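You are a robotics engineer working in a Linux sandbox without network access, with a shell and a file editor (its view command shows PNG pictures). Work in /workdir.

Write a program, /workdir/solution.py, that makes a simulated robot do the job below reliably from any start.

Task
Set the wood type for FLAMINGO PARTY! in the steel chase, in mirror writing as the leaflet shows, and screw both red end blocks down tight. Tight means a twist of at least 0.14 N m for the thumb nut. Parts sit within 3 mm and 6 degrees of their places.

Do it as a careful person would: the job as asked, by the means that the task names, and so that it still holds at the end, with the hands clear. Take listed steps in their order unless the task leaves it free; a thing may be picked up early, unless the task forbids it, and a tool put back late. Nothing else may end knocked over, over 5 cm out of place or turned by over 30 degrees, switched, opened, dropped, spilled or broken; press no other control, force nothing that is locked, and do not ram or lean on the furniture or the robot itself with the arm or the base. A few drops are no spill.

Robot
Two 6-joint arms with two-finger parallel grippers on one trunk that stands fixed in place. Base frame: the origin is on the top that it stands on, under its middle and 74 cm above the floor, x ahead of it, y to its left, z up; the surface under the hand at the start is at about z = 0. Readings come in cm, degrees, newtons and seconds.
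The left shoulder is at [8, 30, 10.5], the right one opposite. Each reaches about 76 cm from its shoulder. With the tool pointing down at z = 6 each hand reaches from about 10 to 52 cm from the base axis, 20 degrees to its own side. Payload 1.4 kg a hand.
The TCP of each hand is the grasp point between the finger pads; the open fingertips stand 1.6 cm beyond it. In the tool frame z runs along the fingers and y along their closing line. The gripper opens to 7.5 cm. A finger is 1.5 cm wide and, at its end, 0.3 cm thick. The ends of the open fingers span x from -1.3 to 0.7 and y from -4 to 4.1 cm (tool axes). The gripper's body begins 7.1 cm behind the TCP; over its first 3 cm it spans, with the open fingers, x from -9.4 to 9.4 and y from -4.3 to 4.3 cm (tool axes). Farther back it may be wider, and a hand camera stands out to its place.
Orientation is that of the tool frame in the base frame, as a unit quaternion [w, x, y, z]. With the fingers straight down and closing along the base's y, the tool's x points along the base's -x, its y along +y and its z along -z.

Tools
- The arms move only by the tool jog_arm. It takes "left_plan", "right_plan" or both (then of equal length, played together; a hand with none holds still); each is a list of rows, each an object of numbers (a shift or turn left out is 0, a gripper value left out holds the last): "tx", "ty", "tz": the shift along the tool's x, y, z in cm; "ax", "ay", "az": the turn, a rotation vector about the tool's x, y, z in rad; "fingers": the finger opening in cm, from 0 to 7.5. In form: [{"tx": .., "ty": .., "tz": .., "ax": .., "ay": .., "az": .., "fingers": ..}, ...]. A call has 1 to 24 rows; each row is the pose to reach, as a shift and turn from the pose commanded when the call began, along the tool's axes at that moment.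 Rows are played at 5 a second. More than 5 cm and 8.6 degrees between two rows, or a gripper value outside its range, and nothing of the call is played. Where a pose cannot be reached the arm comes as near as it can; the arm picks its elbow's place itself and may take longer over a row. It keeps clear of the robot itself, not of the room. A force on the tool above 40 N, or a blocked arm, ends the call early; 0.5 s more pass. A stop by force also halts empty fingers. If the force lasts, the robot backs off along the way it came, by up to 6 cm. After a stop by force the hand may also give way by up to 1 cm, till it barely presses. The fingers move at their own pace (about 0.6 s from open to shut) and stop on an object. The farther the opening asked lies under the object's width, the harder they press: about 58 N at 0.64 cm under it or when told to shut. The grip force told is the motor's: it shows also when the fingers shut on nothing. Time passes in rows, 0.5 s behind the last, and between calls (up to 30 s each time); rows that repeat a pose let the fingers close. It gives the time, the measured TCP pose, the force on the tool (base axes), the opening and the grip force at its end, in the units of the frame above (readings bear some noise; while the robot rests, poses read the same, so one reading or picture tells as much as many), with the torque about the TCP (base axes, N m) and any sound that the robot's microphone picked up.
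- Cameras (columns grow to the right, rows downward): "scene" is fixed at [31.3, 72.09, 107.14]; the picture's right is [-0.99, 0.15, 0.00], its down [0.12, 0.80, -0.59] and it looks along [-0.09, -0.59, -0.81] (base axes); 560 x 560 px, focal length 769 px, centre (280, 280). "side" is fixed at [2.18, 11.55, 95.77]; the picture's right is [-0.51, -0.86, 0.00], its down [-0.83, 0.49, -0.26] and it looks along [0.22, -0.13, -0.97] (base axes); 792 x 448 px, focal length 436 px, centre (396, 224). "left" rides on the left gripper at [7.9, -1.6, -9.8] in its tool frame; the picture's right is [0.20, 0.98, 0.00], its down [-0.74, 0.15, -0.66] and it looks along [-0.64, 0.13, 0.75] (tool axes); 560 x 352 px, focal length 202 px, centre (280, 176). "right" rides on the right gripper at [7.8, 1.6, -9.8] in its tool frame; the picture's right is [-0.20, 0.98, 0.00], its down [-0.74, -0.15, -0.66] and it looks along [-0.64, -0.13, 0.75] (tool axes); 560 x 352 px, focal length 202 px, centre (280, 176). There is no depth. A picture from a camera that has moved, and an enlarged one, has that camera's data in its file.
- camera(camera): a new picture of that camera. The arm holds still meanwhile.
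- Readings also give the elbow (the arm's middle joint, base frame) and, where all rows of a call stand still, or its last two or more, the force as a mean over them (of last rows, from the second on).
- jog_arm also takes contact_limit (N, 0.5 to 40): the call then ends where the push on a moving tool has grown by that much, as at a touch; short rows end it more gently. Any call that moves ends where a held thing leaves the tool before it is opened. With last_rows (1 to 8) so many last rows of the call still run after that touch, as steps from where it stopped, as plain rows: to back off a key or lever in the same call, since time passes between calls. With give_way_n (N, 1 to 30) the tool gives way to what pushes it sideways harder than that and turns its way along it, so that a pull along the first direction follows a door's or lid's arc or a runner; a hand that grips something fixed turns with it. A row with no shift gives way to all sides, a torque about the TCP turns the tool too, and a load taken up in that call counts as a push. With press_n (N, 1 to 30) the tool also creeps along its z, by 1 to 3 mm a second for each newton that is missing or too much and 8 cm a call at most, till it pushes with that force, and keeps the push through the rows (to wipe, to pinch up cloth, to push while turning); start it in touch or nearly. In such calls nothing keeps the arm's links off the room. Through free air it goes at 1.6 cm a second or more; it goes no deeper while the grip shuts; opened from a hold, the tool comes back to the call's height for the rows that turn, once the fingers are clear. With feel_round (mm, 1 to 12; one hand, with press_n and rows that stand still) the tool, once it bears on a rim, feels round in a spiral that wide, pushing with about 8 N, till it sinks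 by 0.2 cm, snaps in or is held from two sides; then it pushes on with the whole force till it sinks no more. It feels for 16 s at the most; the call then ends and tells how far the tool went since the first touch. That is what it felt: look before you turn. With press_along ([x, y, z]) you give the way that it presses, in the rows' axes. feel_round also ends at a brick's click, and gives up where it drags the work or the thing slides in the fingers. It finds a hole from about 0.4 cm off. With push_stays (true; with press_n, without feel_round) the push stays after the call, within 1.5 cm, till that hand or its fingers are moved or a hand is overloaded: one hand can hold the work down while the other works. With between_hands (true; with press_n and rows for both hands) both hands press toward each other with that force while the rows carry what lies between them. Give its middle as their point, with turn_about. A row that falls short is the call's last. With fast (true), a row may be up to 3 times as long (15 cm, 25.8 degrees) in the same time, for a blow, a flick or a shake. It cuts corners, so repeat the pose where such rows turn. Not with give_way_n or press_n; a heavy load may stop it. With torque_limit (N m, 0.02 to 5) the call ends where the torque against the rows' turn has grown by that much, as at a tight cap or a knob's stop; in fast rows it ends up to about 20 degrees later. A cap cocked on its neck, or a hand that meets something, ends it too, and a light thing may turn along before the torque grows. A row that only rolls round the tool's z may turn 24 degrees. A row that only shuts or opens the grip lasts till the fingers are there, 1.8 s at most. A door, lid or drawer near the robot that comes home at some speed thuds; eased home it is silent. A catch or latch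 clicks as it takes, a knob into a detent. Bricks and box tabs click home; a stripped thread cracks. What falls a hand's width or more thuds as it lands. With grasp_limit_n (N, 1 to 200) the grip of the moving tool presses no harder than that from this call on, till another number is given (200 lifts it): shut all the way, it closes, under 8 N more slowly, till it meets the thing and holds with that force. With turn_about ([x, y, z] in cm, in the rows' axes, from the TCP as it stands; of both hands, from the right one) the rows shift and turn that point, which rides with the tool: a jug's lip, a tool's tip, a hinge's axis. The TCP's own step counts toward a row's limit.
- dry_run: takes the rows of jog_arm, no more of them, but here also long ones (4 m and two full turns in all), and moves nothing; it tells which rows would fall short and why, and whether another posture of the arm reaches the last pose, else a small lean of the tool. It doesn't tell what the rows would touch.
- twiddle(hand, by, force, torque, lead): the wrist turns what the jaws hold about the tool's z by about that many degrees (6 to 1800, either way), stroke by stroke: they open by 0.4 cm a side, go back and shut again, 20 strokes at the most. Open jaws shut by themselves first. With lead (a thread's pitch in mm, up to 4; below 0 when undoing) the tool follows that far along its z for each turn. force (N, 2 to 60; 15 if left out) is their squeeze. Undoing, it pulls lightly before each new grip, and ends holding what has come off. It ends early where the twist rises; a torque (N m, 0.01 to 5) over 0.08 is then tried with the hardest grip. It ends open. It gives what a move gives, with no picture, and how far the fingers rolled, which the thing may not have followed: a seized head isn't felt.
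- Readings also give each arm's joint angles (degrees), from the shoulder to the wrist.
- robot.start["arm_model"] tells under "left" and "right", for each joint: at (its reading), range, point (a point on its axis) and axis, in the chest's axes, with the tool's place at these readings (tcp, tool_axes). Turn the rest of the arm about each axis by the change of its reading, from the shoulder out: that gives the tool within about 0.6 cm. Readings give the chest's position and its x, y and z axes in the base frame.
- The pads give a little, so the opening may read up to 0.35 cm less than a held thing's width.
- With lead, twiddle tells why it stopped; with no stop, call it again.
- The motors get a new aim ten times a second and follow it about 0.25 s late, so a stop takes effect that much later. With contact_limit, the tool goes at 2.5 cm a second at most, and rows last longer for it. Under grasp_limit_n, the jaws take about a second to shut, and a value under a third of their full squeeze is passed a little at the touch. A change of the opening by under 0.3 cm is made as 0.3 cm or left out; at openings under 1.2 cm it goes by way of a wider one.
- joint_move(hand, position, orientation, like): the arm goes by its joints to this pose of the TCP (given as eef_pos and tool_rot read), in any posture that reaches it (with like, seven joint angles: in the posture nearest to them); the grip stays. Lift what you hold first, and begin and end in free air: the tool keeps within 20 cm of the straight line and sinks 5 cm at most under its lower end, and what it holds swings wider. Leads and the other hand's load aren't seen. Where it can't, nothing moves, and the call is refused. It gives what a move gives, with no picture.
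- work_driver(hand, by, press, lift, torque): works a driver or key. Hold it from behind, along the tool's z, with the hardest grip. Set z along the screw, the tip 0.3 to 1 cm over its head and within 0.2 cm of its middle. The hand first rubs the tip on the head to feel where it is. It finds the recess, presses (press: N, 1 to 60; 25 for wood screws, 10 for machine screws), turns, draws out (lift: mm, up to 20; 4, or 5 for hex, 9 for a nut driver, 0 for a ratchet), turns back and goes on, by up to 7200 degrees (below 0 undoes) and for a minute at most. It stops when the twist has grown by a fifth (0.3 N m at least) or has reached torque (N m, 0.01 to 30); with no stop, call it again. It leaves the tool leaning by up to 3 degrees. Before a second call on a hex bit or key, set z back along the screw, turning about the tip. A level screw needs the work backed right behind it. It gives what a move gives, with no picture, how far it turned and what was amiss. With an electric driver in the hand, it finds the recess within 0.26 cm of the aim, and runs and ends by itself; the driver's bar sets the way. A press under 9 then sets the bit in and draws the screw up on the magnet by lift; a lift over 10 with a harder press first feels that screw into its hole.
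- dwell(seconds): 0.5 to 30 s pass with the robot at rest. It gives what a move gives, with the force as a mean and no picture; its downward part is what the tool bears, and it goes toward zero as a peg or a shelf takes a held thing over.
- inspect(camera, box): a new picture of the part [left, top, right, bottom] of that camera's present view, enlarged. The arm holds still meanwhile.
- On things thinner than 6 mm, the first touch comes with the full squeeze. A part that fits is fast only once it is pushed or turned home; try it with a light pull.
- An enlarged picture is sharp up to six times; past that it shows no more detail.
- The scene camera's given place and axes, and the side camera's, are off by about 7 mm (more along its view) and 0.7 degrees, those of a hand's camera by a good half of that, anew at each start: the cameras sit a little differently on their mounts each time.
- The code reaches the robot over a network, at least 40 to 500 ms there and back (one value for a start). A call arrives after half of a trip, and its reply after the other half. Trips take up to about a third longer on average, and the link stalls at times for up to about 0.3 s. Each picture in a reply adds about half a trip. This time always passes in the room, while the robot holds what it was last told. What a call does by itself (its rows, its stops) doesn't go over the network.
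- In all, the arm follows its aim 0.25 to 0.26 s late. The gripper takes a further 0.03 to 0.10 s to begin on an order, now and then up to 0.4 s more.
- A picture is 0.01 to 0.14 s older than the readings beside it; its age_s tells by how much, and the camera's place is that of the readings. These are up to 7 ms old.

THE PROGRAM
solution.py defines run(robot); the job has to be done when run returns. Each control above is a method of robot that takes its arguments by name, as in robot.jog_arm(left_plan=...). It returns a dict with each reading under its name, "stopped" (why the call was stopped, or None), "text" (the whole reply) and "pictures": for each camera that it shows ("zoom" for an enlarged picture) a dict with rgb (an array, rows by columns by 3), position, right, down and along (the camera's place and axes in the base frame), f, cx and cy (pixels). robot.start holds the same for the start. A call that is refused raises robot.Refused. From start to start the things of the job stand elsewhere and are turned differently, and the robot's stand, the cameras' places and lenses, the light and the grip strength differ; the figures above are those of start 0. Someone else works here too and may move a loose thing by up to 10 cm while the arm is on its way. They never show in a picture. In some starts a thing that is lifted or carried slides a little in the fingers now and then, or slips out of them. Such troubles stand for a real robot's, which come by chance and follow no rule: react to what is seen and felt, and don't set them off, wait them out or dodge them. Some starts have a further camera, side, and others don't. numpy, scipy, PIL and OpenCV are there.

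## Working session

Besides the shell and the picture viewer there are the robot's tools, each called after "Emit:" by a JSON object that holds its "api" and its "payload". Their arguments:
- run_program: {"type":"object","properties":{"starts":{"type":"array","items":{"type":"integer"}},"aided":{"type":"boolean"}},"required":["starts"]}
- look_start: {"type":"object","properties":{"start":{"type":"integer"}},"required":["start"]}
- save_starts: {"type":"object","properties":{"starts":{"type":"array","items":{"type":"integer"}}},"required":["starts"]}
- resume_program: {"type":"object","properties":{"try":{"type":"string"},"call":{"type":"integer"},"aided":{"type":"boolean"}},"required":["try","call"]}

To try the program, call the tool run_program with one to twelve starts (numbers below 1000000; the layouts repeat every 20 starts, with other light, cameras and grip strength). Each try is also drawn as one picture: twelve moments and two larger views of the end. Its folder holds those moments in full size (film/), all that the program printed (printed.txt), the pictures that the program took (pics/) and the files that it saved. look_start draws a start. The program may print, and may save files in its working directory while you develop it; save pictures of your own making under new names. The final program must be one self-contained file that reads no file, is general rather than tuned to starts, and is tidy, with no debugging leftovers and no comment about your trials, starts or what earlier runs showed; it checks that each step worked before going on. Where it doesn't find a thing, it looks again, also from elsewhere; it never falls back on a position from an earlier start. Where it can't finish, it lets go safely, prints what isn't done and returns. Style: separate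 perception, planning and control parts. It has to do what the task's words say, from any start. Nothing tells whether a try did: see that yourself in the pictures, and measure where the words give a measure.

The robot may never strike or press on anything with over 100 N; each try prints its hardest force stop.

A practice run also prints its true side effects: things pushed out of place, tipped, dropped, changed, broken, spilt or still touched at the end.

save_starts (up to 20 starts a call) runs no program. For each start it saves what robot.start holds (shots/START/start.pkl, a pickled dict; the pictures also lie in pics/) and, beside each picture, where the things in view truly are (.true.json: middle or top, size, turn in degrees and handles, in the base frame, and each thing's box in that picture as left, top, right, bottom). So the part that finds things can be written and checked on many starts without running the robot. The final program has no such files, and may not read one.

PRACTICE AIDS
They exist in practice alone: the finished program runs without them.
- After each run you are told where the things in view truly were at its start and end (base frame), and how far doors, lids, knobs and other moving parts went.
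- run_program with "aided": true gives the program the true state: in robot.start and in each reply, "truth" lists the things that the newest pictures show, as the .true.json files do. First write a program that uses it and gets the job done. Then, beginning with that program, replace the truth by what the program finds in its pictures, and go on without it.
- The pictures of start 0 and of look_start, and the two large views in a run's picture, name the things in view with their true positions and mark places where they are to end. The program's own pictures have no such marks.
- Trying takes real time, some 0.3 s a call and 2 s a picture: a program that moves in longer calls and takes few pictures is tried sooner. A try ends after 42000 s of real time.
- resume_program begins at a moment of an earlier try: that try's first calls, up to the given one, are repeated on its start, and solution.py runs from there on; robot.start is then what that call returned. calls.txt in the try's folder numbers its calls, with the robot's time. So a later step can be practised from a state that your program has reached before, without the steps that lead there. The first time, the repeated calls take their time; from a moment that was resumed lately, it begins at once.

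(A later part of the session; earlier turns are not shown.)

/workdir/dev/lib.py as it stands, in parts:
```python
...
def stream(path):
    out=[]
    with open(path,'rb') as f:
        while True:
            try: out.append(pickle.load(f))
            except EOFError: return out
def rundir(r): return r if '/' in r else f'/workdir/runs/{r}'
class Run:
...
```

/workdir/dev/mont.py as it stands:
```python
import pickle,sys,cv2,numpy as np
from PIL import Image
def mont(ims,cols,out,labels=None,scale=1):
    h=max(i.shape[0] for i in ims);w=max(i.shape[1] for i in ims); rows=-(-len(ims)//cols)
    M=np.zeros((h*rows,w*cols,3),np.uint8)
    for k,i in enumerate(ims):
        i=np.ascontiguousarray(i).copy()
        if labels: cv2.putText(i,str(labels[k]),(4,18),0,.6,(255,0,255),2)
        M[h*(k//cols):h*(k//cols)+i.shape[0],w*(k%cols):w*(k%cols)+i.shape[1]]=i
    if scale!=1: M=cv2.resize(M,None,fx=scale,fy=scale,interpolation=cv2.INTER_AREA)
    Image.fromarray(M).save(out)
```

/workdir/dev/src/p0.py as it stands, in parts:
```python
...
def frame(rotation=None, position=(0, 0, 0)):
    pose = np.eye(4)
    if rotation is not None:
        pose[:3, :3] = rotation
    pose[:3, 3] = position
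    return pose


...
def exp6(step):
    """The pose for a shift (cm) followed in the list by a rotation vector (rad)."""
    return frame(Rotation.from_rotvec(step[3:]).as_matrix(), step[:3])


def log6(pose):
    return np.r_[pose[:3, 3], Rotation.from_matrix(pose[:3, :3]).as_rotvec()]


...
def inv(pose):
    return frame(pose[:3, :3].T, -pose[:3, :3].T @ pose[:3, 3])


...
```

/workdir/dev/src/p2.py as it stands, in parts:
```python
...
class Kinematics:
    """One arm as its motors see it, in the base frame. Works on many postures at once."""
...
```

```bash
cd /workdir/dev; W=190 ./tr.sh 027_start9 590 712 'look |fit_chase' | head -100; cat tr.sh
```

```text
#590 glide left [-2.17 8.45 6.17 y56.0 t1.0] err [ 0.09 -0.13 -0.78] [ 0.2 -0. -0. ] F [ 0. -0.6 -0.8] w 2.80
#591 glide left [-1.77 9.68 11.55 y-41.6 t15.0] err [ 0.12 -0.2 -0.51] [ 0.4 -0.3 0.2] F [ 0.9 -0.1 -0.3] w 7.50
#594 glide left [-6.08 39.00 11.10 y11.1 t0.0] err [ 0.16 0.13 -0.12] [ 0.1 -0.5 -0.3] F [ 0.2 -0.1 -0.7] w 7.50
#597 glide right [1.57 3.19 11.55 y96.0 t15.0] err [-0.18 0.14 -0.13] [0.4 0.3 0.5] F [1. 0.7 0.2] w 7.50
#601 glide right [-10.47 -39.00 11.10 y-34.3 t0.0] err [ 0.02 -0.08 -0.03] [0.1 0.2 0.5] F [ 0.3 -0.1 0.4] w 7.50
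#604 glide left [2.87 8.44 8.55 y-141.6 t15.0] err [ 0.15 0.01 -0.14] [-0.1 -0.4 0.1] F [ 0.2 0.2 -0.2] w 7.50
#606 reconstruct -> <thumb nut? q0.98 [0.66 7.10 0.95 y86.8 t89.8]>
#607 choose_grasp thumb nut [-2.70 8.31 1.32 y0.0 t0.0] -> (G(left c26.5 d0 o3.3 [1.16 7.07 2.26 y-3.2 t0.0]) <thumb nut? q0.98 [0.66 7.10 0.95 y86.8 t89.8]>)
#608 glide left [1.16 7.07 5.75 y-3.2 t0.0] err [ 0.12 -0.18 -0.18] [-0.1 -0.1 0.2] F [-1.4 1.1 0.6] w 4.50
#610 identify -> <thumb nut? q0.98 [0.66 7.11 0.95 y86.5 t90.0]>
#611 glide left [1.16 7.08 4.10 y-3.5 t0.0] err [-0.06 -0.1 -0.19] [ 0.1 -0. 0.2] F [ 2.3 -1.2 0.2] w 3.30
#612 glide left [1.16 7.08 4.10 y-3.5 t0.0] err [-0.03 -0.01 -0.09] [-0. 0.2 0.3] F [ 0.4 -0.3 -1. ] w 3.30
#613 glide left [1.16 7.08 2.25 y-3.5 t0.0] err [0.04 0.02 0. ] [ 0.1 -0.1 -0.3] F [ 0.5 -0.2 -0.1] w 3.30
#614 grip left 0 w 1.85 [1.13 7.10 2.06 y-3.8 t0.1]
#615 glide left [1.16 7.08 5.75 y-3.5 t0.0] err [ 0.1 0.07 -0.39] [ 0.3 0.2 -0. ] F [ 0.2 -0.1 -0.7] w 1.85
#615 fetch thumb nut [-2.70 8.31 1.32 y0.0 t0.0] -> None
#615 CKPT bring_to_seat [-2.70 8.31 1.32 y0.0 t0.0]
#615 bring_to_seat RAISED Interrupted("the thumb nut doesn't go into its place as it is held")
#616 grip left 0 w 1.85 [1.25 7.13 5.35 y-3.6 t0.3]
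#617 glide left [1.25 7.13 6.35 y-3.6 t0.3] err [ 0.07 -0.13 0.31] [-0.2 -0.3 0.2] F [-0.5 0.1 -0.4] w 1.85
#617 recover -> None
#619 glide left [4.02 7.97 5.63 y-60.0 t0.1] err [ 0.01 -0.07 -0.13] [-0.1 0.2 0.4] F [-0.8 1.1 -1.1] w 1.85
#621 fit_held -> <thumb nut q0.94 [3.91 8.38 4.31 y-59.4 t89.4]>
#622 glide left [3.95 8.04 1.91 y-59.9 t0.7] err [-0.07 0.01 0.17] [ 0.3 0.2 -0.2] F [ 0.3 -1. 5.6] w 1.85
#624 grip left 3.30 w 3.25 [3.89 8.17 2.10 y-60.1 t0.2]
#625 glide left [3.89 8.17 6.60 y-60.1 t0.2] err [-0.1 -0. -0.17] [ 0. -0.2 -0.1] F [-1.6 0.6 -0.4] w 3.25
#625 put_aside [-2.70 8.31 1.32 y0.0 t0.0] -> None
#625 find thumb nut [3.68 8.56 0.95] -> None
#625 proofread -> True
#625 CKPT fetch thumb nut
#627 glide left [0.92 10.41 11.55 y-38.1 t15.0] err [ 0.04 -0.06 -0.29] [ 0.3 0.1 -0.4] F [ 1.3 -1.1 0.9] w 7.50
#632 glide left [5.70 11.19 8.55 y61.9 t15.0] err [0.01 0.08 0.21] [-0.2 -0.4 0. ] F [-0.5 -0.8 0.4] w 7.50
#637 glide left [5.62 9.45 8.55 y-138.1 t15.0] err [ 0.14 -0.02 -0.1 ] [ 0.1 -0.1 -0.1] F [-0.1 -0.3 -0.1] w 7.50
#639 reconstruct -> <thumb nut? q0.91 [3.55 8.50 0.95 y29.0 t89.9]>
#641 glide left [-6.09 39.00 11.10 y11.1 t0.0] err [-0.1 -0.04 0.05] [-0.4 -0.1 -0.2] F [ 0.9 -0.7 0. ] w 7.50
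#642 choose_grasp thumb nut [-2.70 8.31 1.32 y0.0 t0.0] -> (G(right c11.5 d0 o3.3 [4.34 7.08 1.78 y119.0 t45.0]) <thumb nut? q0.91 [3.55 8.50 0.95 y29.0 t89.9]>)
#644 glide right [4.34 7.08 5.28 y119.0 t45.0] err [-0.31 0.17 0.36] [ 0.3 -0.2 0.3] F [-1.8 -0.6 -0.5] w 4.50
#646 identify -> <thumb nut? q0.92 [4.01 7.62 0.96 y-153.5 t90.0]>
#646 fetch RAISED Interrupted('the thumb nut needs another grasp')
#647 glide right [4.13 7.18 6.48 y119.3 t45.0] err [-0.02 -0.01 0.46] [0.3 0. 0.1] F [2.8 0.8 0.9] w 4.50
#647 recover -> None
#647 find thumb nut [3.8 8.07 0.95] -> None
#647 CKPT fetch thumb nut
#649 glide right [1.00 5.33 11.55 y44.5 t15.0] err [-0.31 0.21 -0.2 ] [0.5 0.3 0.4] F [1.9 1.2 0.1] w 7.50
#652 glide right [-10.48 -39.00 11.10 y-34.3 t0.0] err [ 0.14 -0.13 0.07] [0.1 0.5 0.2] F [ 1.6 -1.2 -0.3] w 7.50
#655 glide left [5.41 9.52 8.55 y-138.2 t15.0] err [ 0.05 -0.01 -0.09] [ 0.4 -0.3 0.3] F [-1.8 0.9 0.2] w 7.50
#659 glide left [0.71 10.49 11.55 y-38.2 t15.0] err [-0.14 0.12 -0.25] [ 0.3 0.5 -0.2] F [ 0.8 0.1 -1.3] w 7.50
#661 reconstruct -> <thumb nut? q0.97 [3.55 8.50 0.96 y28.6 t89.9]>
#662 glide left [-6.09 39.00 11.10 y11.1 t0.0] err [-0.27 0.15 -0. ] [0.1 0.2 0.4] F [ 1.4 -0.3 -0.1] w 7.50
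#663 choose_grasp thumb nut [-2.70 8.31 1.32 y0.0 t0.0] -> (G(right c11.6 d0 o3.3 [4.29 7.16 1.88 y-61.4 t40.0]) <thumb nut? q0.97 [3.55 8.50 0.96 y28.6 t89.9]>)
#664 glide right [4.29 7.16 5.38 y-61.4 t40.0] err [-0.23 0.06 0.06] [-0.1 -0.5 0.3] F [-0.6 0.1 -0.6] w 4.50
#666 identify -> <thumb nut? q0.95 [4.02 7.64 0.95 y-151.1 t90.0]>
#666 fetch RAISED Interrupted('the thumb nut needs another grasp')
#667 glide right [4.18 7.20 6.33 y-61.1 t39.4] err [-0.09 -0.1 -0.2 ] [-0.3 0.6 0. ] F [ 0.7 0.5 -0.3] w 4.50
#667 recover -> None
#667 find thumb nut [3.79 8.06 0.96] -> None
#667 CKPT fetch thumb nut
#669 glide right [4.09 7.09 6.63 y-61.3 t39.4] err [-0.05 0.01 -0.07] [-0.1 0.3 -0.1] F [ 0.4 -0.5 -0.3] w 4.50
#671 glide right [0.99 5.33 11.55 y44.6 t15.0] err [-0.3 0.03 -0.13] [0.2 0.5 0.3] F [ 0.4 0.7 -0.4] w 7.50
#674 glide right [-10.47 -39.00 11.10 y-34.2 t0.0] err [ 0.19 -0.23 0.16] [-0.2 0.4 0.1] F [ 1.5 -0.1 1.1] w 7.50
#677 glide left [5.41 9.53 8.55 y-138.2 t15.0] err [-0.13 0.17 -0.08] [0.3 0.1 0.2] F [-1.3 1. -1.1] w 7.50
#681 glide left [0.71 10.49 11.55 y-38.2 t15.0] err [-0.17 -0.04 -0.38] [ 0.4 0.4 -0.3] F [-1. 0.1 0.9] w 7.50
#683 reconstruct -> <thumb nut? q0.96 [3.55 8.50 0.95 y28.9 t89.9]>
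#684 glide left [-6.09 39.00 11.10 y11.1 t0.0] err [-0.09 0.11 0.03] [0.1 0.3 0.1] F [1.4 0.3 0.3] w 7.50
#685 choose_grasp thumb nut [-2.70 8.31 1.32 y0.0 t0.0] -> (G(right c12.4 d0 o3.3 [4.18 7.36 2.04 y118.9 t30.0]) <thumb nut? q0.96 [3.55 8.50 0.95 y28.9 t89.9]>)
#687 glide right [4.18 7.36 5.54 y118.9 t30.0] err [-0.24 0.09 0.43] [ 0.1 -0.2 0. ] F [-2. -1.5 -0.8] w 4.50
#689 identify -> <thumb nut? q0.97 [4.02 7.63 0.95 y-151.5 t90.0]>
#689 fetch RAISED Interrupted('the thumb nut needs another grasp')
#690 glide right [4.07 7.33 6.45 y118.8 t29.7] err [-0.19 -0.21 -0.27] [-0.2 0.5 0. ] F [-1.4 -0.4 -1.1] w 4.50
#690 recover -> None
#690 find thumb nut [3.79 8.06 0.95] -> None
#690 CKPT fetch thumb nut
#692 glide right [0.99 5.33 11.55 y44.6 t15.0] err [-0.14 0.01 -0.47] [-0.6 0.4 0.2] F [-0.1 -0.3 -0.4] w 7.50
#695 glide right [-10.47 -39.00 11.10 y-34.2 t0.0] err [ 0.02 -0.17 0.13] [-0.2 0.4 0.1] F [ 0.4 -0.6 1.7] w 7.50
#698 glide left [5.40 9.52 8.55 y-138.2 t15.0] err [-0.15 -0.1 -0.05] [0.3 0.3 0.3] F [-1.2 0.7 0.8] w 7.50
#702 glide left [0.71 10.49 11.55 y-38.2 t15.0] err [-0.23 -0.01 -0.2 ] [ 0.2 0.3 -0.2] F [ 0.7 -1. 0.9] w 7.50
#704 reconstruct -> <thumb nut? q0.97 [3.56 8.51 0.95 y28.7 t89.9]>
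#705 glide left [-6.09 39.00 11.10 y11.1 t0.0] err [-0.37 -0.04 -0. ] [ 0.1 0.3 -0.2] F [1.8 0.6 0.6] w 7.50
#706 choose_grasp thumb nut [-2.70 8.31 1.32 y0.0 t0.0] -> (G(right c12.5 d0 o3.3 [4.13 7.48 2.11 y-61.3 t25.0]) <thumb nut? q0.97 [3.56 8.51 0.95 y28.7 t89.9]>)
#707 glide right [4.13 7.48 5.60 y-61.3 t25.0] err [-0.04 0.09 0.1 ] [-0.1 -0.4 0.1] F [-1.4 -1.2 0.3] w 4.50
#709 identify -> <thumb nut? q0.97 [4.03 7.63 0.95 y-151.0 t89.9]>
#709 fetch RAISED Interrupted('the thumb nut needs another grasp')
#710 glide right [4.25 7.51 6.19 y-61.2 t24.3] err [-0.18 -0.06 -0.09] [-0. 0.4 -0. ] F [-0.6 0. 0.4] w 4.50
#710 recover -> None
#710 find thumb nut [3.8 8.07 0.96] -> None
#710 CKPT fetch thumb nut
#712 glide right [4.07 7.44 6.60 y-61.3 t24.5] err [-0.07 -0.05 -0.18] [-0.1 0.2 0.1] F [ 0.6 -0.7 -0.2] w 4.50
#!/bin/bash
# tr.sh RUN from to [grep -v pattern]
awk -v a=$2 -v b=$3 '{n=substr($1,2)+0; if(n>=a&&n<=b)print}' /workdir/runs/$1/trace.txt | grep -Ev "${4:-glide|fit_chase|  look |CKPT|recover|report  inter}" | sed -E 's/ t[0-9]+ / /; s/ +/ /g' | cut -c1-${W:-190}
```

```bash
cd /workdir/dev; cat > t56.py <<'E'
from lib import *
import sys
for k,d in stream(rundir(sys.argv[1])+'/ckpt.pkl'):
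    if int(sys.argv[2])<=k<=int(sys.argv[3]):
        for s in sys.argv[4:]:
            h=d['hands'][s][0]; print(k,s,'j',h['joints'],'lag',h['aim']-h['joints'],'bias',h['bias'],h['aim_known'])
E
python t56.py 027_start9 0 650 left;  W=190 ./tr.sh 027_start9 390 440 'look |fit_chase' | head -50; grep -n '!' ../runs/027_start9/trace.txt | cut -c1-250 | head -20
```

```text
42 left j [-11.2    3.37 103.14  71.96  90.47   3.85] lag [-0.17 -0.81  0.2   0.5  -0.06  0.04] bias [ 0.12 -0.07 -0.24  0.22  0.11  0.17] True
54 left j [ 34.03  33.28  73.95  59.99  73.45 -51.15] lag [-0.17 -1.01 -0.13  0.06 -0.28  0.04] bias [ 0.11 -0.05  0.23 -0.31 -0.09  0.07] True
71 left j [ 44.29  20.9   92.09  51.22  76.27 -39.49] lag [ 0.2  -0.88 -0.62  0.52 -0.16  0.22] bias [ 0.11 -0.12  0.11 -0.29 -0.07  0.15] True
82 left j [-11.5    3.09 103.12  72.07  89.77   3.79] lag [ 0.02 -0.63  0.3   0.35  0.17  0.54] bias [ 0.11 -0.12  0.11 -0.09 -0.06  0.22] True
92 left j [-11.5    3.09 103.12  72.07  89.77   3.79] lag [ 0.02 -0.63  0.3   0.35  0.17  0.54] bias [ 0.11 -0.12  0.11 -0.09 -0.06  0.22] True
115 left j [38.59 43.46 58.   76.98 89.8  54.69] lag [-0.21  0.66 -1.1   0.65 -0.05  0.1 ] bias [-0.07  0.09 -0.02 -0.08 -0.03  0.04] True
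125 left j [30.98 39.32 64.12 74.72 89.3  94.17] lag [ 0.1  -0.9  -0.54  0.15  0.05  0.25] bias [-0.09 -0.01 -0.02 -0.08 -0.05  0.15] True
149 left j [ 24.22  43.01  64.46  77.09  44.7  -94.38] lag [ 0.01 -0.99 -0.41 -0.04  0.03 -0.24] bias [ 0.04  0.12  0.03 -0.28 -0.26 -0.06] True
160 left j [29.04 54.53 53.09 69.67 49.46 93.46] lag [ 0.16 -0.62 -0.43  0.17 -0.25  0.13] bias [ 0.04  0.12  0.03 -0.32 -0.17  0.03] True
181 left j [-10.78   3.16 103.34  72.15  89.46   3.93] lag [-0.35 -0.71  0.54  0.08  0.17 -0.61] bias [-0.07 -0.02  0.1  -0.24 -0.11 -0.17] True
189 left j [-10.78   3.16 103.34  72.15  89.46   3.93] lag [-0.35 -0.71  0.54  0.08  0.17 -0.61] bias [-0.07 -0.02  0.1  -0.24 -0.11 -0.17] True
207 left j [-10.78   3.16 103.34  72.15  89.46   3.93] lag [-0.35 -0.71  0.54  0.08  0.17 -0.61] bias [-0.07 -0.02  0.1  -0.24 -0.11 -0.17] True
216 left j [-10.78   3.16 103.34  72.15  89.46   3.93] lag [-0.35 -0.71  0.54  0.08  0.17 -0.61] bias [-0.07 -0.02  0.1  -0.24 -0.11 -0.17] True
226 left j [-10.78   3.16 103.34  72.15  89.46   3.93] lag [-0.35 -0.71  0.54  0.08  0.17 -0.61] bias [-0.07 -0.02  0.1  -0.24 -0.11 -0.17] True
250 left j [-10.72   2.95 103.79  71.74  90.14   4.22] lag [-0.56 -1.31  0.81  0.51  0.01 -0.57] bias [-0.08 -0.68  0.8  -0.02  0.07 -0.15] True
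259 left j [-10.72   2.95 103.79  71.74  90.14   4.22] lag [-0.56 -1.31  0.81  0.51  0.01 -0.57] bias [-0.08 -0.68  0.8  -0.02  0.07 -0.15] True
283 left j [ 45.46  49.37  45.26  80.72  89.58 -75.49] lag [ 0.52 -0.62  2.05 -0.71  0.13  0.36] bias [ 0.35 -0.8   0.8  -0.8   0.1  -0.02] True
305 left j [ 44.75  56.97  31.78  86.6   89.18 -56.28] lag [ 0.58 -1.9   4.09 -0.51  0.5   0.4 ] bias [ 0.33 -0.8   0.8  -0.79  0.13  0.06] True
335 left j [34.84 51.33 41.91 83.06 89.71 76.72] lag [ 0.19 -1.02  2.73 -1.14  0.23  0.09] bias [ 0.11 -0.8   0.8  -0.8   0.17 -0.1 ] True
363 left j [34.42 45.08 53.51 76.92 89.35 96.92] lag [ 0.18 -0.94  2.36 -0.9   0.11  0.04] bias [ 0.06 -0.8   0.8  -0.8   0.16 -0.06] True
390 left j [ 45.53  44.82  53.19  77.43  89.57 -91.35] lag [ 0.45 -0.88  2.65 -0.97  0.25  0.34] bias [ 0.25 -0.8   0.8  -0.62  0.2   0.12] True
421 left j [  44.89   39.4    65.6    72.68   89.52 -113.65] lag [ 0.2  -1.27  0.09  0.29  0.01  0.34] bias [ 0.31 -0.8   0.8  -0.61  0.21 -0.  ] True
588 left j [36.66 24.98 92.18 62.09 89.55 95.77] lag [-0.05 -0.6  -1.19  1.11  0.02 -0.33] bias [ 0.04  0.8  -0.25 -0.6   0.22  0.07] True
615 left j [37.73 41.62 61.91 75.03 89.65 37.5 ] lag [-0.11 -0.54 -1.1   0.85 -0.46  0.08] bias [-0.03  0.55 -0.71  0.4  -0.12 -0.3 ] True
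625 left j [ 40.06  46.89  50.2   80.81  89.49 -17.16] lag [-0.02  1.6  -2.32  1.5  -0.23 -0.38] bias [-0.01  0.55 -0.71  0.4  -0.12 -0.47] True
647 left j [-11.29   2.3  103.77  72.48  89.43   2.61] lag [-0.06  0.3  -0.55  0.24  0.45  0.31] bias [-0.03  0.58 -0.8   0.5   0.05 -0.11] True
#390 glide left [6.16 4.09 6.25 y-140.1 t1.6] err [ 0.39 -0.4 0.49] [-0.7 -0.7 0. ] F [-1.2 1.5 -1.4] w 3.27
#390 recover -> None
#390 find thumb nut [5.68 4.55 0.5 ] -> None
#390 CKPT fetch thumb nut
#392 glide left [-1.77 9.67 11.55 y-41.6 t15.0] err [ 0.17 -0.22 0.01] [-0.3 -0.1 -0.2] F [ 1.1 -0.8 0. ] w 7.45
#395 glide left [-6.08 39.00 11.10 y11.1 t0.0] err [ 0.31 -0.38 0.11] [ 0.4 -0.3 0.3] F [-0.4 0.3 0.2] w 7.45
#398 glide right [1.56 3.18 11.55 y96.0 t15.0] err [ 0. -0.06 0.03] [-0.1 0.1 -0.1] F [-0.8 -0.7 -0.8] w 7.50
#402 glide right [-10.47 -39.00 11.10 y-34.3 t0.0] err [-0.05 -0.19 -0.05] [-0.2 -0.2 0.3] F [ 0.8 -1.2 1. ] w 7.50
#405 glide left [2.86 8.43 8.55 y-141.6 t15.0] err [0.47 0.04 0.23] [-0.4 -0.4 0.4] F [-1.5 0.6 -0.4] w 7.45
#407 reconstruct -> <thumb nut? q0.99 [0.66 7.11 0.96 y86.7 t89.7]>
#408 choose_grasp thumb nut [2.70 8.31 1.32 y0.0 t0.0] -> (G(left c2.9 d1 o3.3 [5.68 4.55 1.95 y-160.0 t0.0]) <thumb nut q0.99 [5.68 4.55 -0.00 y-0.0 t0.0]>)
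#409 glide left [5.68 4.55 5.45 y-160.0 t0.0] err [ 0.62 -0.19 0.56] [-0.9 -0.9 -0.1] F [-0.7 1.5 -1. ] w 4.55
#411 identify -> <thumb nut q0.99 [5.69 4.55 -0.00 y-1.6 t0.0]>
#412 glide left [5.69 4.55 3.20 y-161.6 t0.0] err [ 0.27 -0.14 0.13] [-0.3 -0.3 -0.2] F [-0.7 1.2 0. ] w 3.35
#413 glide left [5.69 4.55 3.20 y-161.6 t0.0] err [ 0.4 -0.23 0.23] [-0.5 -0.8 -0.1] F [ 0.9 -1. 0. ] w 3.35
#414 glide left [5.69 4.55 3.20 y-161.6 t0.0] err [ 0.17 -0.13 0.17] [-0.3 -0.2 -0. ] F [ 1.2 -1.8 0.4] w 3.35
#415 glide left [5.69 4.55 3.20 y-161.6 t0.0] err [ 0.25 -0.19 0.14] [-0.1 -0.6 -0.1] F [-0.9 0.6 0.8] w 3.35
#416 glide left [5.69 4.55 1.95 y-161.6 t0.0] err [ 0.17 -0.32 0.23] [-0.5 -0.3 -0.1] F [ 0.1 -0.3 -0.4] w 3.35
#417 glide left [5.69 4.55 1.95 y-161.6 t0.0] err [ 0.26 -0.23 0.27] [-0.3 -0.6 0.2] F [ 1. -0.9 -0.1] w 3.35
#418 glide left [5.69 4.55 1.95 y-161.6 t0.0] err [ 0.16 -0.14 0.22] [-0.3 -0. -0. ] F [ 1. -0.9 0.6] w 3.35
#419 glide left [5.69 4.55 1.95 y-161.6 t0.0] err [ 0.15 -0.23 0.15] [-0.4 -0.4 -0.3] F [ 0.8 -1.7 -0.3] w 3.35
#420 grip left 0 w 1.80 [5.78 4.44 2.04 y-161.8 t0.2]
#421 glide left [5.69 4.55 5.45 y-161.6 t0.0] err [ 0.13 -0.06 -0.08] [-0.3 -0.3 -0. ] F [-0.8 0.6 -1.4] w 1.80
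#421 fetch thumb nut [2.70 8.31 1.32 y0.0 t0.0] -> None
#421 CKPT bring_to_seat [2.70 8.31 1.32 y0.0 t0.0]
#423 glide left [-2.16 8.40 5.60 y-40.1 t0.3] err [ 0.18 -0.27 -0.06] [-0.4 -0.3 -0.2] F [ 0.3 -1.1 -0.4] w 1.80
#425 fit_held -> <thumb nut q0.92 [-1.88 7.94 3.37 y-40.7 t2.0]>
#426 glide left [-2.38 8.55 4.63 y-40.0 t1.9] err [ 0.07 -0.13 0.14] [-0.4 -0.5 0.1] F [-0.2 0.4 0.2] w 1.80
#427 glide left [-2.38 8.55 4.63 y-40.0 t1.9] err [ 0.11 -0.04 0.02] [-0.2 -0.3 0.1] F [ 0.1 0.1 -0.8] w 1.80
#428 glide left [-2.38 8.55 3.38 y-40.0 t1.9] err [ 0.18 -0.26 0.62] [-0.5 -0.3 -0.4] F [-0.2 -0.2 5.9] w 1.80
#431 fit_held -> <thumb nut q0.91 [-1.94 8.26 2.20 y-40.2 t0.5]>
#432 glide left [-2.01 8.30 4.49 y-40.2 t1.1] err [ 0.15 -0.07 0.16] [-0.3 -0.2 0. ] F [-1. 0.9 -1. ] w 1.80
#433 glide left [-2.46 8.62 4.49 y-40.1 t1.6] err [ 0.08 -0.21 -0.22] [-0.1 -0.2 -0.1] F [ 1.2 -0.8 -0.1] w 1.80
#434 glide left [-2.46 8.62 4.49 y-40.1 t1.6] err [ 0.07 0.01 -0.19] [0.1 0. 0.2] F [-0.8 -1. -0.2] w 1.80
#435 glide left [-2.46 8.62 4.49 y-40.1 t1.6] err [ 0.12 -0.2 0.2 ] [-0. -0.2 -0.2] F [-0.6 0.8 -1.3] w 1.80
#436 glide left [-2.46 8.62 3.24 y-40.1 t1.6] err [ 0.33 -0.25 0.79] [-0.7 -0.7 0.3] F [ 1.2 -1.1 6.3] w 1.80
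#439 fit_held -> <thumb nut q0.89 [-1.97 8.24 2.32 y-39.9 t0.2]>
#440 glide left [-2.00 8.29 4.55 y-39.9 t0.8] err [ 0.19 -0.2 0.35] [-0.4 -0.4 -0. ] F [-0.2 0.9 -0.9] w 1.80
44:#29 t36 recognise -> <!? q0.70 [4.54 -16.45 -0.00 y0.3 t0.0]>
55:#35 t47 recognise -> <!? q0.92 [4.51 -16.48 -0.00 y0.6 t0.1]>
227:#174 t292   ! jog_arm stopped in row 5 (right hand): the held thing left the tool; the commanded pose is now the measured one {}
538:#457 t769   ! jog_arm None {} (0.06 0.09 0.05) (0.04 0.01 -0.02)
546:#464 t786   ! jog_arm None {} (-0.07 0.07 0.06) (0.01 0.03 -0.02)
554:#471 t804   ! jog_arm None {} (0.00 0.09 0.01) (0.00 -0.01 0.00)
564:#480 t823   ! jog_arm None {} (0.09 0.13 0.03) (0.02 0.01 0.00)
577:#490 t843   ! jog_arm None {} (0.07 0.00 0.02) (-0.01 -0.04 -0.02)
587:#499 t863   ! jog_arm None {} (-0.05 -0.20 0.04) (0.07 0.00 0.03)
597:#508 t883   ! jog_arm None {} (0.02 -0.16 0.03) (0.00 -0.01 0.00)
610:#520 t906   ! jog_arm None {} (0.03 0.00 0.02) (-0.02 0.00 -0.01)
624:#531 t927   ! jog_arm None {} (0.13 0.18 0.02) (0.06 -0.02 -0.03)
634:#540 t946   ! jog_arm None {} (0.09 0.23 0.01) (0.01 -0.03 0.02)
643:#548 t964   ! jog_arm None {} (0.14 0.16 -0.01) (-0.05 -0.01 0.01)
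653:#557 t983   ! jog_arm None {} (0.00 0.02 0.01) (0.03 0.04 -0.01)
665:#566 t1002   ! jog_arm None {} (-0.02 -0.18 0.02) (0.00 0.00 0.00)
673:#573 t1016   ! jog_arm stopped in row 7 (left hand): the torque grew by the amount asked; the commanded pose is now the measured one {} (-0.01 -0.04 -0.03) (0.00 0.00 -0.02)
687:#584 t1029   ! jog_arm stopped in row 2 (left hand): the torque grew by the amount asked; the commanded pose is now the measured one {} (0.13 0.04 -0.02) (0.00 -0.01 -0.01)
```

```bash
cd /workdir/dev; cat > t57.py <<'E'
from lib import *
import sys
r=Run(sys.argv[1]); side=sys.argv[2]
K=Kinematics(r.start,side)
def told(d):
    w,x,y,z=d[f'{side}_tool_rot']; return frame(Rotation.from_quat([x,y,z,w]).as_matrix(),d[f'{side}_eef_pos'])
C=told(r.start)
for n,c in enumerate(r.calls):
    if c is None: continue
    name,kw,d=c
    if name=='jog_arm' and f'{side}_plan' in kw:
        row=kw[f'{side}_plan'][-1]; C=C@exp6(np.array([row[k] for k in ('tx','ty','tz','ax','ay','az')]))
        T=told(d)
        if 'is now the measured' in (d['stopped'] or ''): C=T
        if int(sys.argv[3])<=n<=int(sys.argv[4]):
            print(n,len(kw[f'{side}_plan']),T[:3,3],'meas-cmd',T[:3,3]-C[:3,3],np.degrees(log6(T@inv(C))[3:]),d[f'{side}_joint angles'],[k for k in d if not k.startswith(('left_','right_','chest','pictures','text','stopped')) and k!='t'])
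    if name=='joint_move' and kw['hand']==side:
        w,x,y,z=kw['orientation']; C=frame(Rotation.from_quat([x,y,z,w]).as_matrix(),kw['position']); print(n,'joint_move')
E
python t57.py 027_start9 left 120 310 | cut -c1-200
```

```text
122 6 [42.3   2.7   3.38] meas-cmd [ 0.11 -0.16  0.7 ] [-0.4  -0.78  0.1 ] [31.2, 39.8, 0.0, 71.9, 66.0, 89.4, 94.3] ["left joints allow a turn about the tool's z of"]
123 1 [42.31  2.74  3.41] meas-cmd [-0.07  0.02  0.01] [ 0.1   0.07 -0.08] [31.1, 39.8, 0.0, 71.8, 66.1, 89.3, 94.3] ["left joints allow a turn about the tool's z of"]
124 2 [42.29  2.7   3.42] meas-cmd [-0.09 -0.02  0.02] [ 0.04  0.16 -0.24] [31.2, 39.8, 0.0, 71.8, 66.1, 89.4, 94.3] ["left joints allow a turn about the tool's z of"]
125 4 [42.26  2.88  7.09] meas-cmd [-0.15  0.16 -0.92] [ 0.62  1.12 -0.15] [31.0, 39.3, 0.0, 64.2, 74.7, 89.3, 94.2] ["left joints allow a turn about the tool's z of"]
127 15 [38.89  5.57 12.28] meas-cmd [-0.03  0.11 -0.35] [0.28 0.69 0.52] [36.1, 25.2, 0.0, 73.7, 64.6, 89.8, 3.7] ["left joints allow a turn about the tool's z of"]
131 24 [44.    6.64  9.42] meas-cmd [-0.21  0.04  0.25] [ 0.34 -0.5  -0.47] [20.5, 39.4, 0.0, 62.5, 77.9, 75.0, 86.7] ["left joints allow a turn about the tool's z of"]
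132 1 [44.16  6.69  9.48] meas-cmd [-0.11  0.05  0.33] [ 0.25 -0.52 -0.57] [20.3, 39.7, 0.0, 62.0, 78.3, 74.8, 87.0] ["left joints allow a turn about the tool's z of"]
136 24 [38.86  7.16  9.42] meas-cmd [ 0.08  0.05 -0.26] [0.   0.57 0.44] [31.6, 39.5, 0.0, 58.6, 80.8, 81.8, -1.3] ["left joints allow a turn about the tool's z of"]
137 24 [41.22  3.06  9.11] meas-cmd [-0.01  0.25 -0.4 ] [0.27 0.93 0.58] [42.8, 38.8, 0.0, 60.1, 79.8, 89.1, -89.0] ["left joints allow a turn about the tool's z of"]
138 1 [41.17  2.98  9.12] meas-cmd [-0.07  0.23 -0.39] [0.28 0.87 0.78] [42.9, 38.8, 0.0, 60.1, 79.8, 89.2, -89.4] ["left joints allow a turn about the tool's z of"]
142 9 [42.38  4.24  6.31] meas-cmd [-0.06  0.16  0.4 ] [ 0.44 -0.21 -0.  ] [24.2, 42.7, 0.0, 64.1, 77.6, 45.2, -94.9] ["left joints allow a turn about the tool's z of"]
145 3 [42.37  3.99  5.17] meas-cmd [0.21 0.21 0.6 ] [ 0.2  -0.88 -0.05] [24.4, 42.7, 0.0, 66.7, 74.4, 45.0, -94.3] ["left joints allow a turn about the tool's z of"]
146 3 [42.37  3.9   3.06] meas-cmd [0.22 0.1  0.69] [ 0.18 -1.07 -0.08] [24.5, 43.4, 0.0, 70.3, 69.8, 45.0, -94.1] ["left joints allow a turn about the tool's z of"]
147 2 [42.22  3.98  2.77] meas-cmd [ 0.11 -0.07  0.49] [ 0.31 -0.88 -0.05] [24.5, 43.6, 0.0, 70.8, 69.7, 44.9, -94.2] ["left joints allow a turn about the tool's z of"]
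148 2 [42.19  4.02  2.74] meas-cmd [ 0.08 -0.03  0.46] [ 0.23 -0.58  0.19] [24.3, 43.7, 0.0, 70.8, 69.7, 44.7, -94.1] ["left joints allow a turn about the tool's z of"]
149 5 [42.32  4.09  5.98] meas-cmd [-0.25  0.11 -0.89] [0.64 1.48 0.18] [24.2, 42.9, 0.0, 64.6, 77.0, 44.7, -94.4] ["left joints allow a turn about the tool's z of"]
150 2 [42.33  4.09  5.98] meas-cmd [-0.24  0.11 -0.89] [0.64 1.48 0.18] [24.2, 43.0, 0.0, 64.6, 76.9, 44.7, -94.4] ["left joints allow a turn about the tool's z of"]
151 2 [42.3   4.03  6.66] meas-cmd [-0.19  0.03 -0.78] [0.4  0.66 0.09] [24.3, 42.8, 0.0, 63.4, 78.2, 44.7, -94.4] ["left joints allow a turn about the tool's z of"]
153 24 [42.07 -5.84  6.52] meas-cmd [0.   0.1  0.46] [-0.6  -0.19  0.08] [28.5, 55.8, 0.0, 52.0, 71.3, 48.8, 84.4] ["left joints allow a turn about the tool's z of"]
154 3 [42.7  -6.27  6.34] meas-cmd [0.06 0.14 0.52] [-0.32 -0.28 -0.08] [28.7, 56.7, 0.0, 50.5, 72.0, 49.3, 91.5] ["left joints allow a turn about the tool's z of"]
157 6 [42.41 -6.56  3.05] meas-cmd [0.2  0.05 1.13] [-0.51 -0.48  0.36] [29.2, 56.3, 0.0, 58.8, 62.7, 49.3, 93.6] ["left joints allow a turn about the tool's z of"]
158 1 [42.44 -6.55  3.13] meas-cmd [0.01 0.09 0.15] [0.22 0.05 0.02] [29.2, 56.2, 0.0, 58.8, 62.8, 49.3, 93.6] ["left joints allow a turn about the tool's z of"]
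159 2 [42.56 -6.61  3.17] meas-cmd [0.13 0.03 0.19] [-0.07 -0.38  0.11] [29.1, 56.2, 0.0, 58.7, 62.4, 49.3, 93.6] ["left joints allow a turn about the tool's z of"]
160 4 [42.63 -6.52  6.95] meas-cmd [ 0.01  0.2  -0.77] [0.61 0.57 0.07] [29.0, 54.6, 0.0, 53.1, 69.6, 49.3, 93.5] ["left joints allow a turn about the tool's z of"]
161 2 [42.54 -6.48  7.18] meas-cmd [-0.09  0.25 -0.84] [0.5  0.64 0.11] [29.0, 54.2, 0.0, 53.2, 69.9, 49.3, 93.5] ["left joints allow a turn about the tool's z of"]
162 14 [30.48 34.19 11.51] meas-cmd [ 0.33 -0.19 -0.08] [-0.2   0.05  0.26] [-10.8, 3.1, 0.0, 103.4, 72.1, 89.5, 3.9] ["left joints allow a turn about the tool's z of"]
233 24 [40.4   9.79  9.94] meas-cmd [0.6  0.23 0.19] [-0.13 -0.3   0.78] [31.0, 31.0, 0.0, 69.6, 80.6, 76.6, -85.5] ["left joints allow a turn about the tool's z of"]
234 5 [39.12  3.62  9.37] meas-cmd [0.46 0.26 0.33] [-0.16 -0.45  0.8 ] [38.2, 34.8, 0.0, 64.9, 81.9, 74.5, -100.2] ["left joints allow a turn about the tool's z of"]
238 16 [34.41  4.25 12.25] meas-cmd [ 0.51 -0.19 -0.29] [ 0.19  0.69 -0.13] [41.4, 18.8, 0.0, 82.7, 62.0, 89.0, 2.9] ["left joints allow a turn about the tool's z of"]
241 11 [30.42 34.33 11.39] meas-cmd [ 0.64 -0.17 -0.24] [-0.02 -0.01  0.01] [-10.7, 3.0, 0.0, 103.8, 71.8, 90.1, 4.2] ["left joints allow a turn about the tool's z of"]
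266 24 [39.91 10.19 10.14] meas-cmd [0.23 0.12 0.2 ] [-0.09 -0.36  0.62] [31.1, 29.5, 0.0, 71.4, 80.3, 77.1, -85.4] ["left joints allow a turn about the tool's z of"]
267 5 [39.19  4.05  9.57] meas-cmd [0.54 0.16 0.31] [-0.16 -0.34  0.75] [37.8, 34.5, 0.0, 65.0, 82.3, 74.8, -100.5] ["left joints allow a turn about the tool's z of"]
271 16 [34.27  4.47 12.33] meas-cmd [ 0.53 -0.21 -0.38] [0.09 0.52 0.13] [41.4, 17.9, 0.0, 83.6, 61.6, 89.2, 3.1] ["left joints allow a turn about the tool's z of"]
275 13 [42.23 -0.86  6.85] meas-cmd [ 0.53 -0.16  0.53] [-0.84 -0.39  0.88] [45.3, 52.8, 0.0, 40.8, 84.0, 89.5, -70.9] ["left joints allow a turn about the tool's z of"]
278 3 [42.01 -0.58  4.2 ] meas-cmd [ 0.53 -0.05 -0.51] [0.35 0.8  0.8 ] [45.4, 49.1, 0.0, 53.5, 75.1, 89.5, -75.5] ["left joints allow a turn about the tool's z of"]
279 2 [42.02 -0.58  4.18] meas-cmd [ 0.56 -0.   -0.54] [0.29 0.68 0.37] [45.4, 48.7, 0.0, 54.2, 74.4, 89.5, -75.4] ["left joints allow a turn about the tool's z of"]
280 2 [41.87 -0.55  4.13] meas-cmd [ 0.45  0.07 -0.58] [0.41 0.72 0.22] [45.4, 48.4, 0.0, 54.9, 74.1, 89.5, -75.4] ["left joints allow a turn about the tool's z of"]
281 2 [41.86 -0.54  4.1 ] meas-cmd [ 0.46  0.08 -0.61] [0.44 0.68 0.15] [45.4, 48.4, 0.0, 54.9, 74.1, 89.5, -75.4] ["left joints allow a turn about the tool's z of"]
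282 3 [42.14 -0.87  3.7 ] meas-cmd [ 0.74 -0.22  0.24] [-0.25 -0.16  0.21] [45.5, 48.3, 0.0, 56.1, 72.0, 89.6, -75.4] ["left joints allow a turn about the tool's z of"]
283 3 [42.48 -1.16  7.6 ] meas-cmd [0.56 0.   0.41] [-0.58 -0.43  0.15] [45.4, 49.4, 0.0, 45.4, 80.6, 89.6, -75.5] ["left joints allow a turn about the tool's z of"]
285 13 [34.47  4.34 12.62] meas-cmd [ 0.39 -0.19 -0.32] [ 0.28  0.37 -0.27] [41.3, 17.5, 0.0, 83.6, 61.1, 89.2, 2.9] ["left joints allow a turn about the tool's z of"]
288 10 [30.35 34.49 11.41] meas-cmd [ 0.53 -0.03 -0.26] [-0.19  0.09 -0.04] [-11.1, 2.5, 0.0, 104.3, 71.3, 90.0, 3.8] ["left joints allow a turn about the tool's z of"]
297 24 [40.13 10.06 10.12] meas-cmd [0.41 0.01 0.06] [ 0.08 -0.23  0.9 ] [31.1, 30.1, 0.0, 70.6, 80.5, 77.2, -85.0] ["left joints allow a turn about the tool's z of"]
298 5 [39.26  4.01  9.62] meas-cmd [0.58 0.13 0.24] [-0.02 -0.02  0.97] [37.8, 34.7, 0.0, 64.5, 82.6, 74.9, -100.1] ["left joints allow a turn about the tool's z of"]
302 8 [41.72 -0.6   6.57] meas-cmd [ 0.55 -0.09  0.33] [-0.73 -0.21  0.14] [44.8, 55.1, 0.0, 37.1, 85.5, 89.3, -56.2] ["left joints allow a turn about the tool's z of"]
305 2 [42.52 -1.37  7.2 ] meas-cmd [ 0.92 -0.43  0.16] [-1.52 -0.85  0.14] [44.8, 57.0, 0.0, 31.9, 86.5, 89.3, -56.2] ["left joints allow a turn about the tool's z of"]
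307 11 [34.44  4.28 12.68] meas-cmd [ 0.28 -0.39 -0.27] [ 0.01  0.53 -0.35] [41.5, 17.6, 0.0, 83.3, 61.2, 89.4, 3.2] ["left joints allow a turn about the tool's z of"]
310 10 [30.43 34.59 11.44] meas-cmd [ 0.63 -0.   -0.21] [-0.08  0.12 -0.14] [-11.1, 2.8, 0.0, 103.9, 71.5, 90.3, 3.6] ["left joints allow a turn about the tool's z of"]
```

```bash
cd /workdir/dev; cat > t58.py <<'E'
from lib import *
import sys
for name in sys.argv[1:]:
  try: r=Run(name)
  except Exception as e: continue
  for n,c in enumerate(r.calls):
    if c and c[0]=='joint_move':
        side=c[1]['hand']; d=c[2]; t0=[x[2]['t'] for x in r.calls[1:n] if 't' in x[2]][-1]
        print(name,n,side,'dt %.1f'%(d['t']-t0),np.array(d[f'{side}_eef_pos'])-c[1]['position'],np.array(d[f'{side}_joint angles'])-c[1]['like'],d['stopped'])
E
python t58.py $(ls ../runs | grep -E '^0(13|17|19|24|25|26)') | head -30; grep -n "def identify" -A32 src/p1.py; grep -n "def reconstruct" -A45 src/p1.py
```

```text
013_start1 627 left dt 0.8 [-0.02 -0.01 -0.02] [ 0.05  0.06  0.   -0.08  0.1  -0.05  0.  ] None
013_start1 654 left dt 0.8 [ 0.03  0.05 -0.03] [-0.2   0.02  0.    0.04  0.03 -0.14 -0.12] None
013_start1 822 left dt 0.8 [ 0.02 -0.03 -0.04] [ 0.08  0.14  0.   -0.1  -0.01  0.04 -0.03] None
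013_start1 835 left dt 0.9 [ 0.01 -0.02 -0.04] [-0.02  0.1   0.    0.01 -0.01 -0.   -0.05] None
013_start18 860 right dt 0.8 [ 0.01 -0.02 -0.  ] [-0.02 -0.04  0.    0.04 -0.02 -0.1  -0.08] None
013_start18 904 right dt 0.8 [ 0.    0.01 -0.01] [-0.02 -0.04  0.    0.07 -0.01 -0.04 -0.01] None
013_start3 333 right dt 1.3 [-0.01  0.01 -0.02] [0.04 0.03 0.   0.08 0.02 0.08 0.12] None
013_start3 575 left dt 0.8 [-0.03  0.03 -0.04] [-0.08  0.06  0.    0.   -0.01 -0.03  0.05] None
013_start3 603 left dt 0.8 [-0.06  0.01 -0.  ] [ 0.11  0.03  0.   -0.07  0.29  0.06 -0.  ] None
013_start3 687 left dt 1.6 [-0.01 -0.06 -0.01] [ 0.06  0.04  0.   -0.02  0.03  0.01 -0.  ] None
017_start8 351 right dt 1.1 [-0.02 -0.02 -0.01] [ 0.18 -0.08  0.    0.01  0.05  0.06  0.15] None
017_start8 360 right dt 0.7 [-0.01  0.02 -0.01] [ 0.26 -0.03  0.   -0.05  0.1   0.04  0.28] None
017_start8 368 right dt 1.0 [-0.04 -0.02  0.01] [-0.03  0.    0.   -0.04  0.14 -0.07  0.04] None
017_start8 376 right dt 1.0 [-0.02  0.01 -0.02] [ 0.15 -0.03  0.   -0.02  0.17 -0.06  0.11] None
017_start8 385 right dt 0.8 [-0.01 -0.01 -0.  ] [ 0.11 -0.12  0.   -0.06  0.14  0.07  0.14] None
017_start8 394 right dt 0.7 [-0.02 -0.   -0.01] [ 0.12 -0.03  0.    0.05  0.1  -0.    0.15] None
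017_start8 403 right dt 0.8 [-0.01  0.02  0.01] [ 0.19 -0.19  0.   -0.05  0.11 -0.03  0.11] None
017_start8 411 right dt 0.9 [-0.03 -0.   -0.  ] [ 0.14 -0.08  0.   -0.04  0.04  0.1   0.25] None
017_start8 420 right dt 0.8 [-0.03 -0.   -0.  ] [ 0.08 -0.04  0.   -0.08  0.05  0.04  0.28] None
017_start8 429 right dt 0.8 [0.   0.01 0.  ] [ 0.32 -0.16  0.   -0.    0.03  0.13  0.18] None
017_start8 438 right dt 0.8 [0.   0.   0.01] [ 0.05 -0.12  0.   -0.04  0.14 -0.07 -0.06] None
017_start8 446 right dt 1.1 [-0.03  0.01 -0.02] [0.29 0.11 0.   0.03 0.05 0.19 0.36] None
017_start8 455 right dt 0.7 [ 0.    0.01 -0.01] [ 0.31  0.07  0.   -0.02  0.11  0.12  0.38] None
017_start8 464 right dt 0.8 [-0.02 -0.01  0.02] [ 0.05 -0.15  0.   -0.02  0.08  0.01  0.03] None
017_start8 473 right dt 0.8 [ 0.    0.01 -0.  ] [ 0.28 -0.12  0.   -0.04  0.12  0.03  0.15] None
017_start8 480 right dt 0.8 [-0.01 -0.03 -0.  ] [-0.06 -0.1   0.   -0.01  0.01 -0.04 -0.04] None
024_start12 857 left dt 1.3 [ 0.11  0.18 -0.25] [-0.16  0.18  0.    0.06  0.38  0.05  0.03] None
024_start12 937 left dt 1.2 [ 0.11  0.09 -0.01] [-0.05  0.3   0.   -0.56  0.69  0.13 -0.06] None
608:def identify(view, bench, part):
609-    """A second, closer opinion on a known part: its kind, its way round and its exact pose."""
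610-    middle, colour = part.centre, part.shape.body
611-    if bench.is_astray(part):
612-        return fit_fallen([in_context(view, bench, colour, middle)], bench, part.shape, part.pose, spread(0.04, 1))
613-    attitudes = [frame(part.pose[:3, :3]) @ turn(Z, yaw) for yaw in (0, 180)[:1 + (colour == 'wood')]]
614-    candidates = [(shape, bench.rest(shape, middle, attitude)[0])
615-                  for shape in SHAPES_BY_COLOUR[colour] for attitude in attitudes]
616-    fits = [fit_loose([view], bench, *entry) for entry in shortlist(view, middle, candidates, 0.9, 4)]
617-    found = confirm(view, best_of(fits))
618-    if found.quality > GOOD_FIT + 0.1 and part.may_be(found.shape):
619-        return found
620-    return best_of([found, recognise(view, bench, colour, middle)])
621-
622-
623-def fit_held(view, tool, shape, hold):
624-    """A part between the fingers. It can only have slid along the pads or swung between them."""
625-    closing, along = np.abs(hold[1:3, :3]) > 0.7
626-    sideways = apply(hold, shape.edges[0])[:, 1] * np.sign(apply(inv(tool), view.pose[:3, 3])[1])
627-    off_pads = sideways < sideways.max() - 0.25     # the finger on the camera's side hides a strip
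628-    freedom = spread(np.where(closing, 0.1, np.where(along, 0.08, 0.2)), np.where(closing, 4, 1))
629-    part = fit_part([view], shape, tool @ hold, freedom, usable=off_pads)
630-    if part.quality > 0.62 and distance(part.pose, tool @ hold) < 0.4:
631-        return part
632-    swings = [(shape, tool @ turn(Y, angle, Z * 1.2) @ hold) for angle in range(-48, 49, 8)]
633-    freedom = spread(np.where(closing, 0.06, 0.6), np.where(closing, 12, 1.5))
634-    fits = [fit_part([view], shape, pose, freedom)
635-            for _, pose in shortlist(view, apply(tool @ hold, shape.middle), swings, 1.0, 3)]
636-    return max([part] + fits, key=lambda fit: merit(fit) * np.exp(-angle_between(fit.pose, tool @ hold) / 90))
637-
638-
639-def fit_seated(view, shape, pose):
640-    """A part in the chase: type may stand off along its row, a part on a stud may stand high."""
572:def reconstruct(views, bench, part):
573-    """How a part that has gone astray truly lies, by views from several sides."""
574-    colour, others = part.shape.body, bench.parts()
575-    grid = np.mgrid[-2:2:0.2, -2:2:0.2, 0.2:4.4:0.2].reshape(3, -1).T + part.centre * (1, 1, 0)
576-    votes = sum(sample(cv2.GaussianBlur(unexplained(view, colour, others), (0, 0), 0.7 * view.scale(part.centre)),
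577-                       view.project(grid)) for view in views)
578-    middle = grid[np.argmax(votes - 0.02 * np.linalg.norm(grid - part.centre, axis=1))]
579-    shapes = bench.missing(colour, part.centre)[:4] or [part.shape]
580-    return recognise_fallen(views, bench, shapes, middle, [(part.shape, part.pose)])
581-
582-
583-def confirm(view, part):
584-    """Says how certain a part's kind is. A letter with no top or bottom stays the way it lies."""
585-    part = replace(part, certain=part.quality > GOOD_FIT + 0.06 and view.elevation(part.centre) > 33)
586-    if part.shape in LOOKALIKES:
587-        part = tell_by_gap(view, part)
588-    if part.shape.name in SAME_UPSIDE_DOWN and part.pose[0, 0] < 0:
589-        return replace(part, pose=part.pose @ turn(Z, 180))
590-    return part
591-
592-
593-def tell_by_gap(view, part):
594-    """Tells I from ! by the gap over the dot."""
595-    patch = Patch(view, part.shape, part.centre, 2.2, 50)
596-    bar = patch.coverage(TYPE['I'], part.pose)
597-    woodiness = []
598-    for pose in (part.pose, part.pose @ turn(Z, 180)):
599-        gap = np.uint8(patch.coverage(TYPE['!'], pose)[..., 0] - bar[..., 0] > 0.9)
600-        core = cv2.erode(gap, np.ones((5, 5))) > 0
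601-        if core.sum() < 15:
602-            return replace(part, certain=False)
603-        woodiness.append((patch.votes[core].mean(0) @ (0.5, -0.5), pose))
604-    most, pose = max(woodiness, key=lambda entry: entry[0])
605-    return replace(part, shape=TYPE['!' if most > 0 else 'I'], pose=pose, certain=part.certain and abs(most) > 0.4)
606-
607-
608-def identify(view, bench, part):
609-    """A second, closer opinion on a known part: its kind, its way round and its exact pose."""
610-    middle, colour = part.centre, part.shape.body
611-    if bench.is_astray(part):
612-        return fit_fallen([in_context(view, bench, colour, middle)], bench, part.shape, part.pose, spread(0.04, 1))
613-    attitudes = [frame(part.pose[:3, :3]) @ turn(Z, yaw) for yaw in (0, 180)[:1 + (colour == 'wood')]]
614-    candidates = [(shape, bench.rest(shape, middle, attitude)[0])
615-                  for shape in SHAPES_BY_COLOUR[colour] for attitude in attitudes]
616-    fits = [fit_loose([view], bench, *entry) for entry in shortlist(view, middle, candidates, 0.9, 4)]
617-    found = confirm(view, best_of(fits))
```

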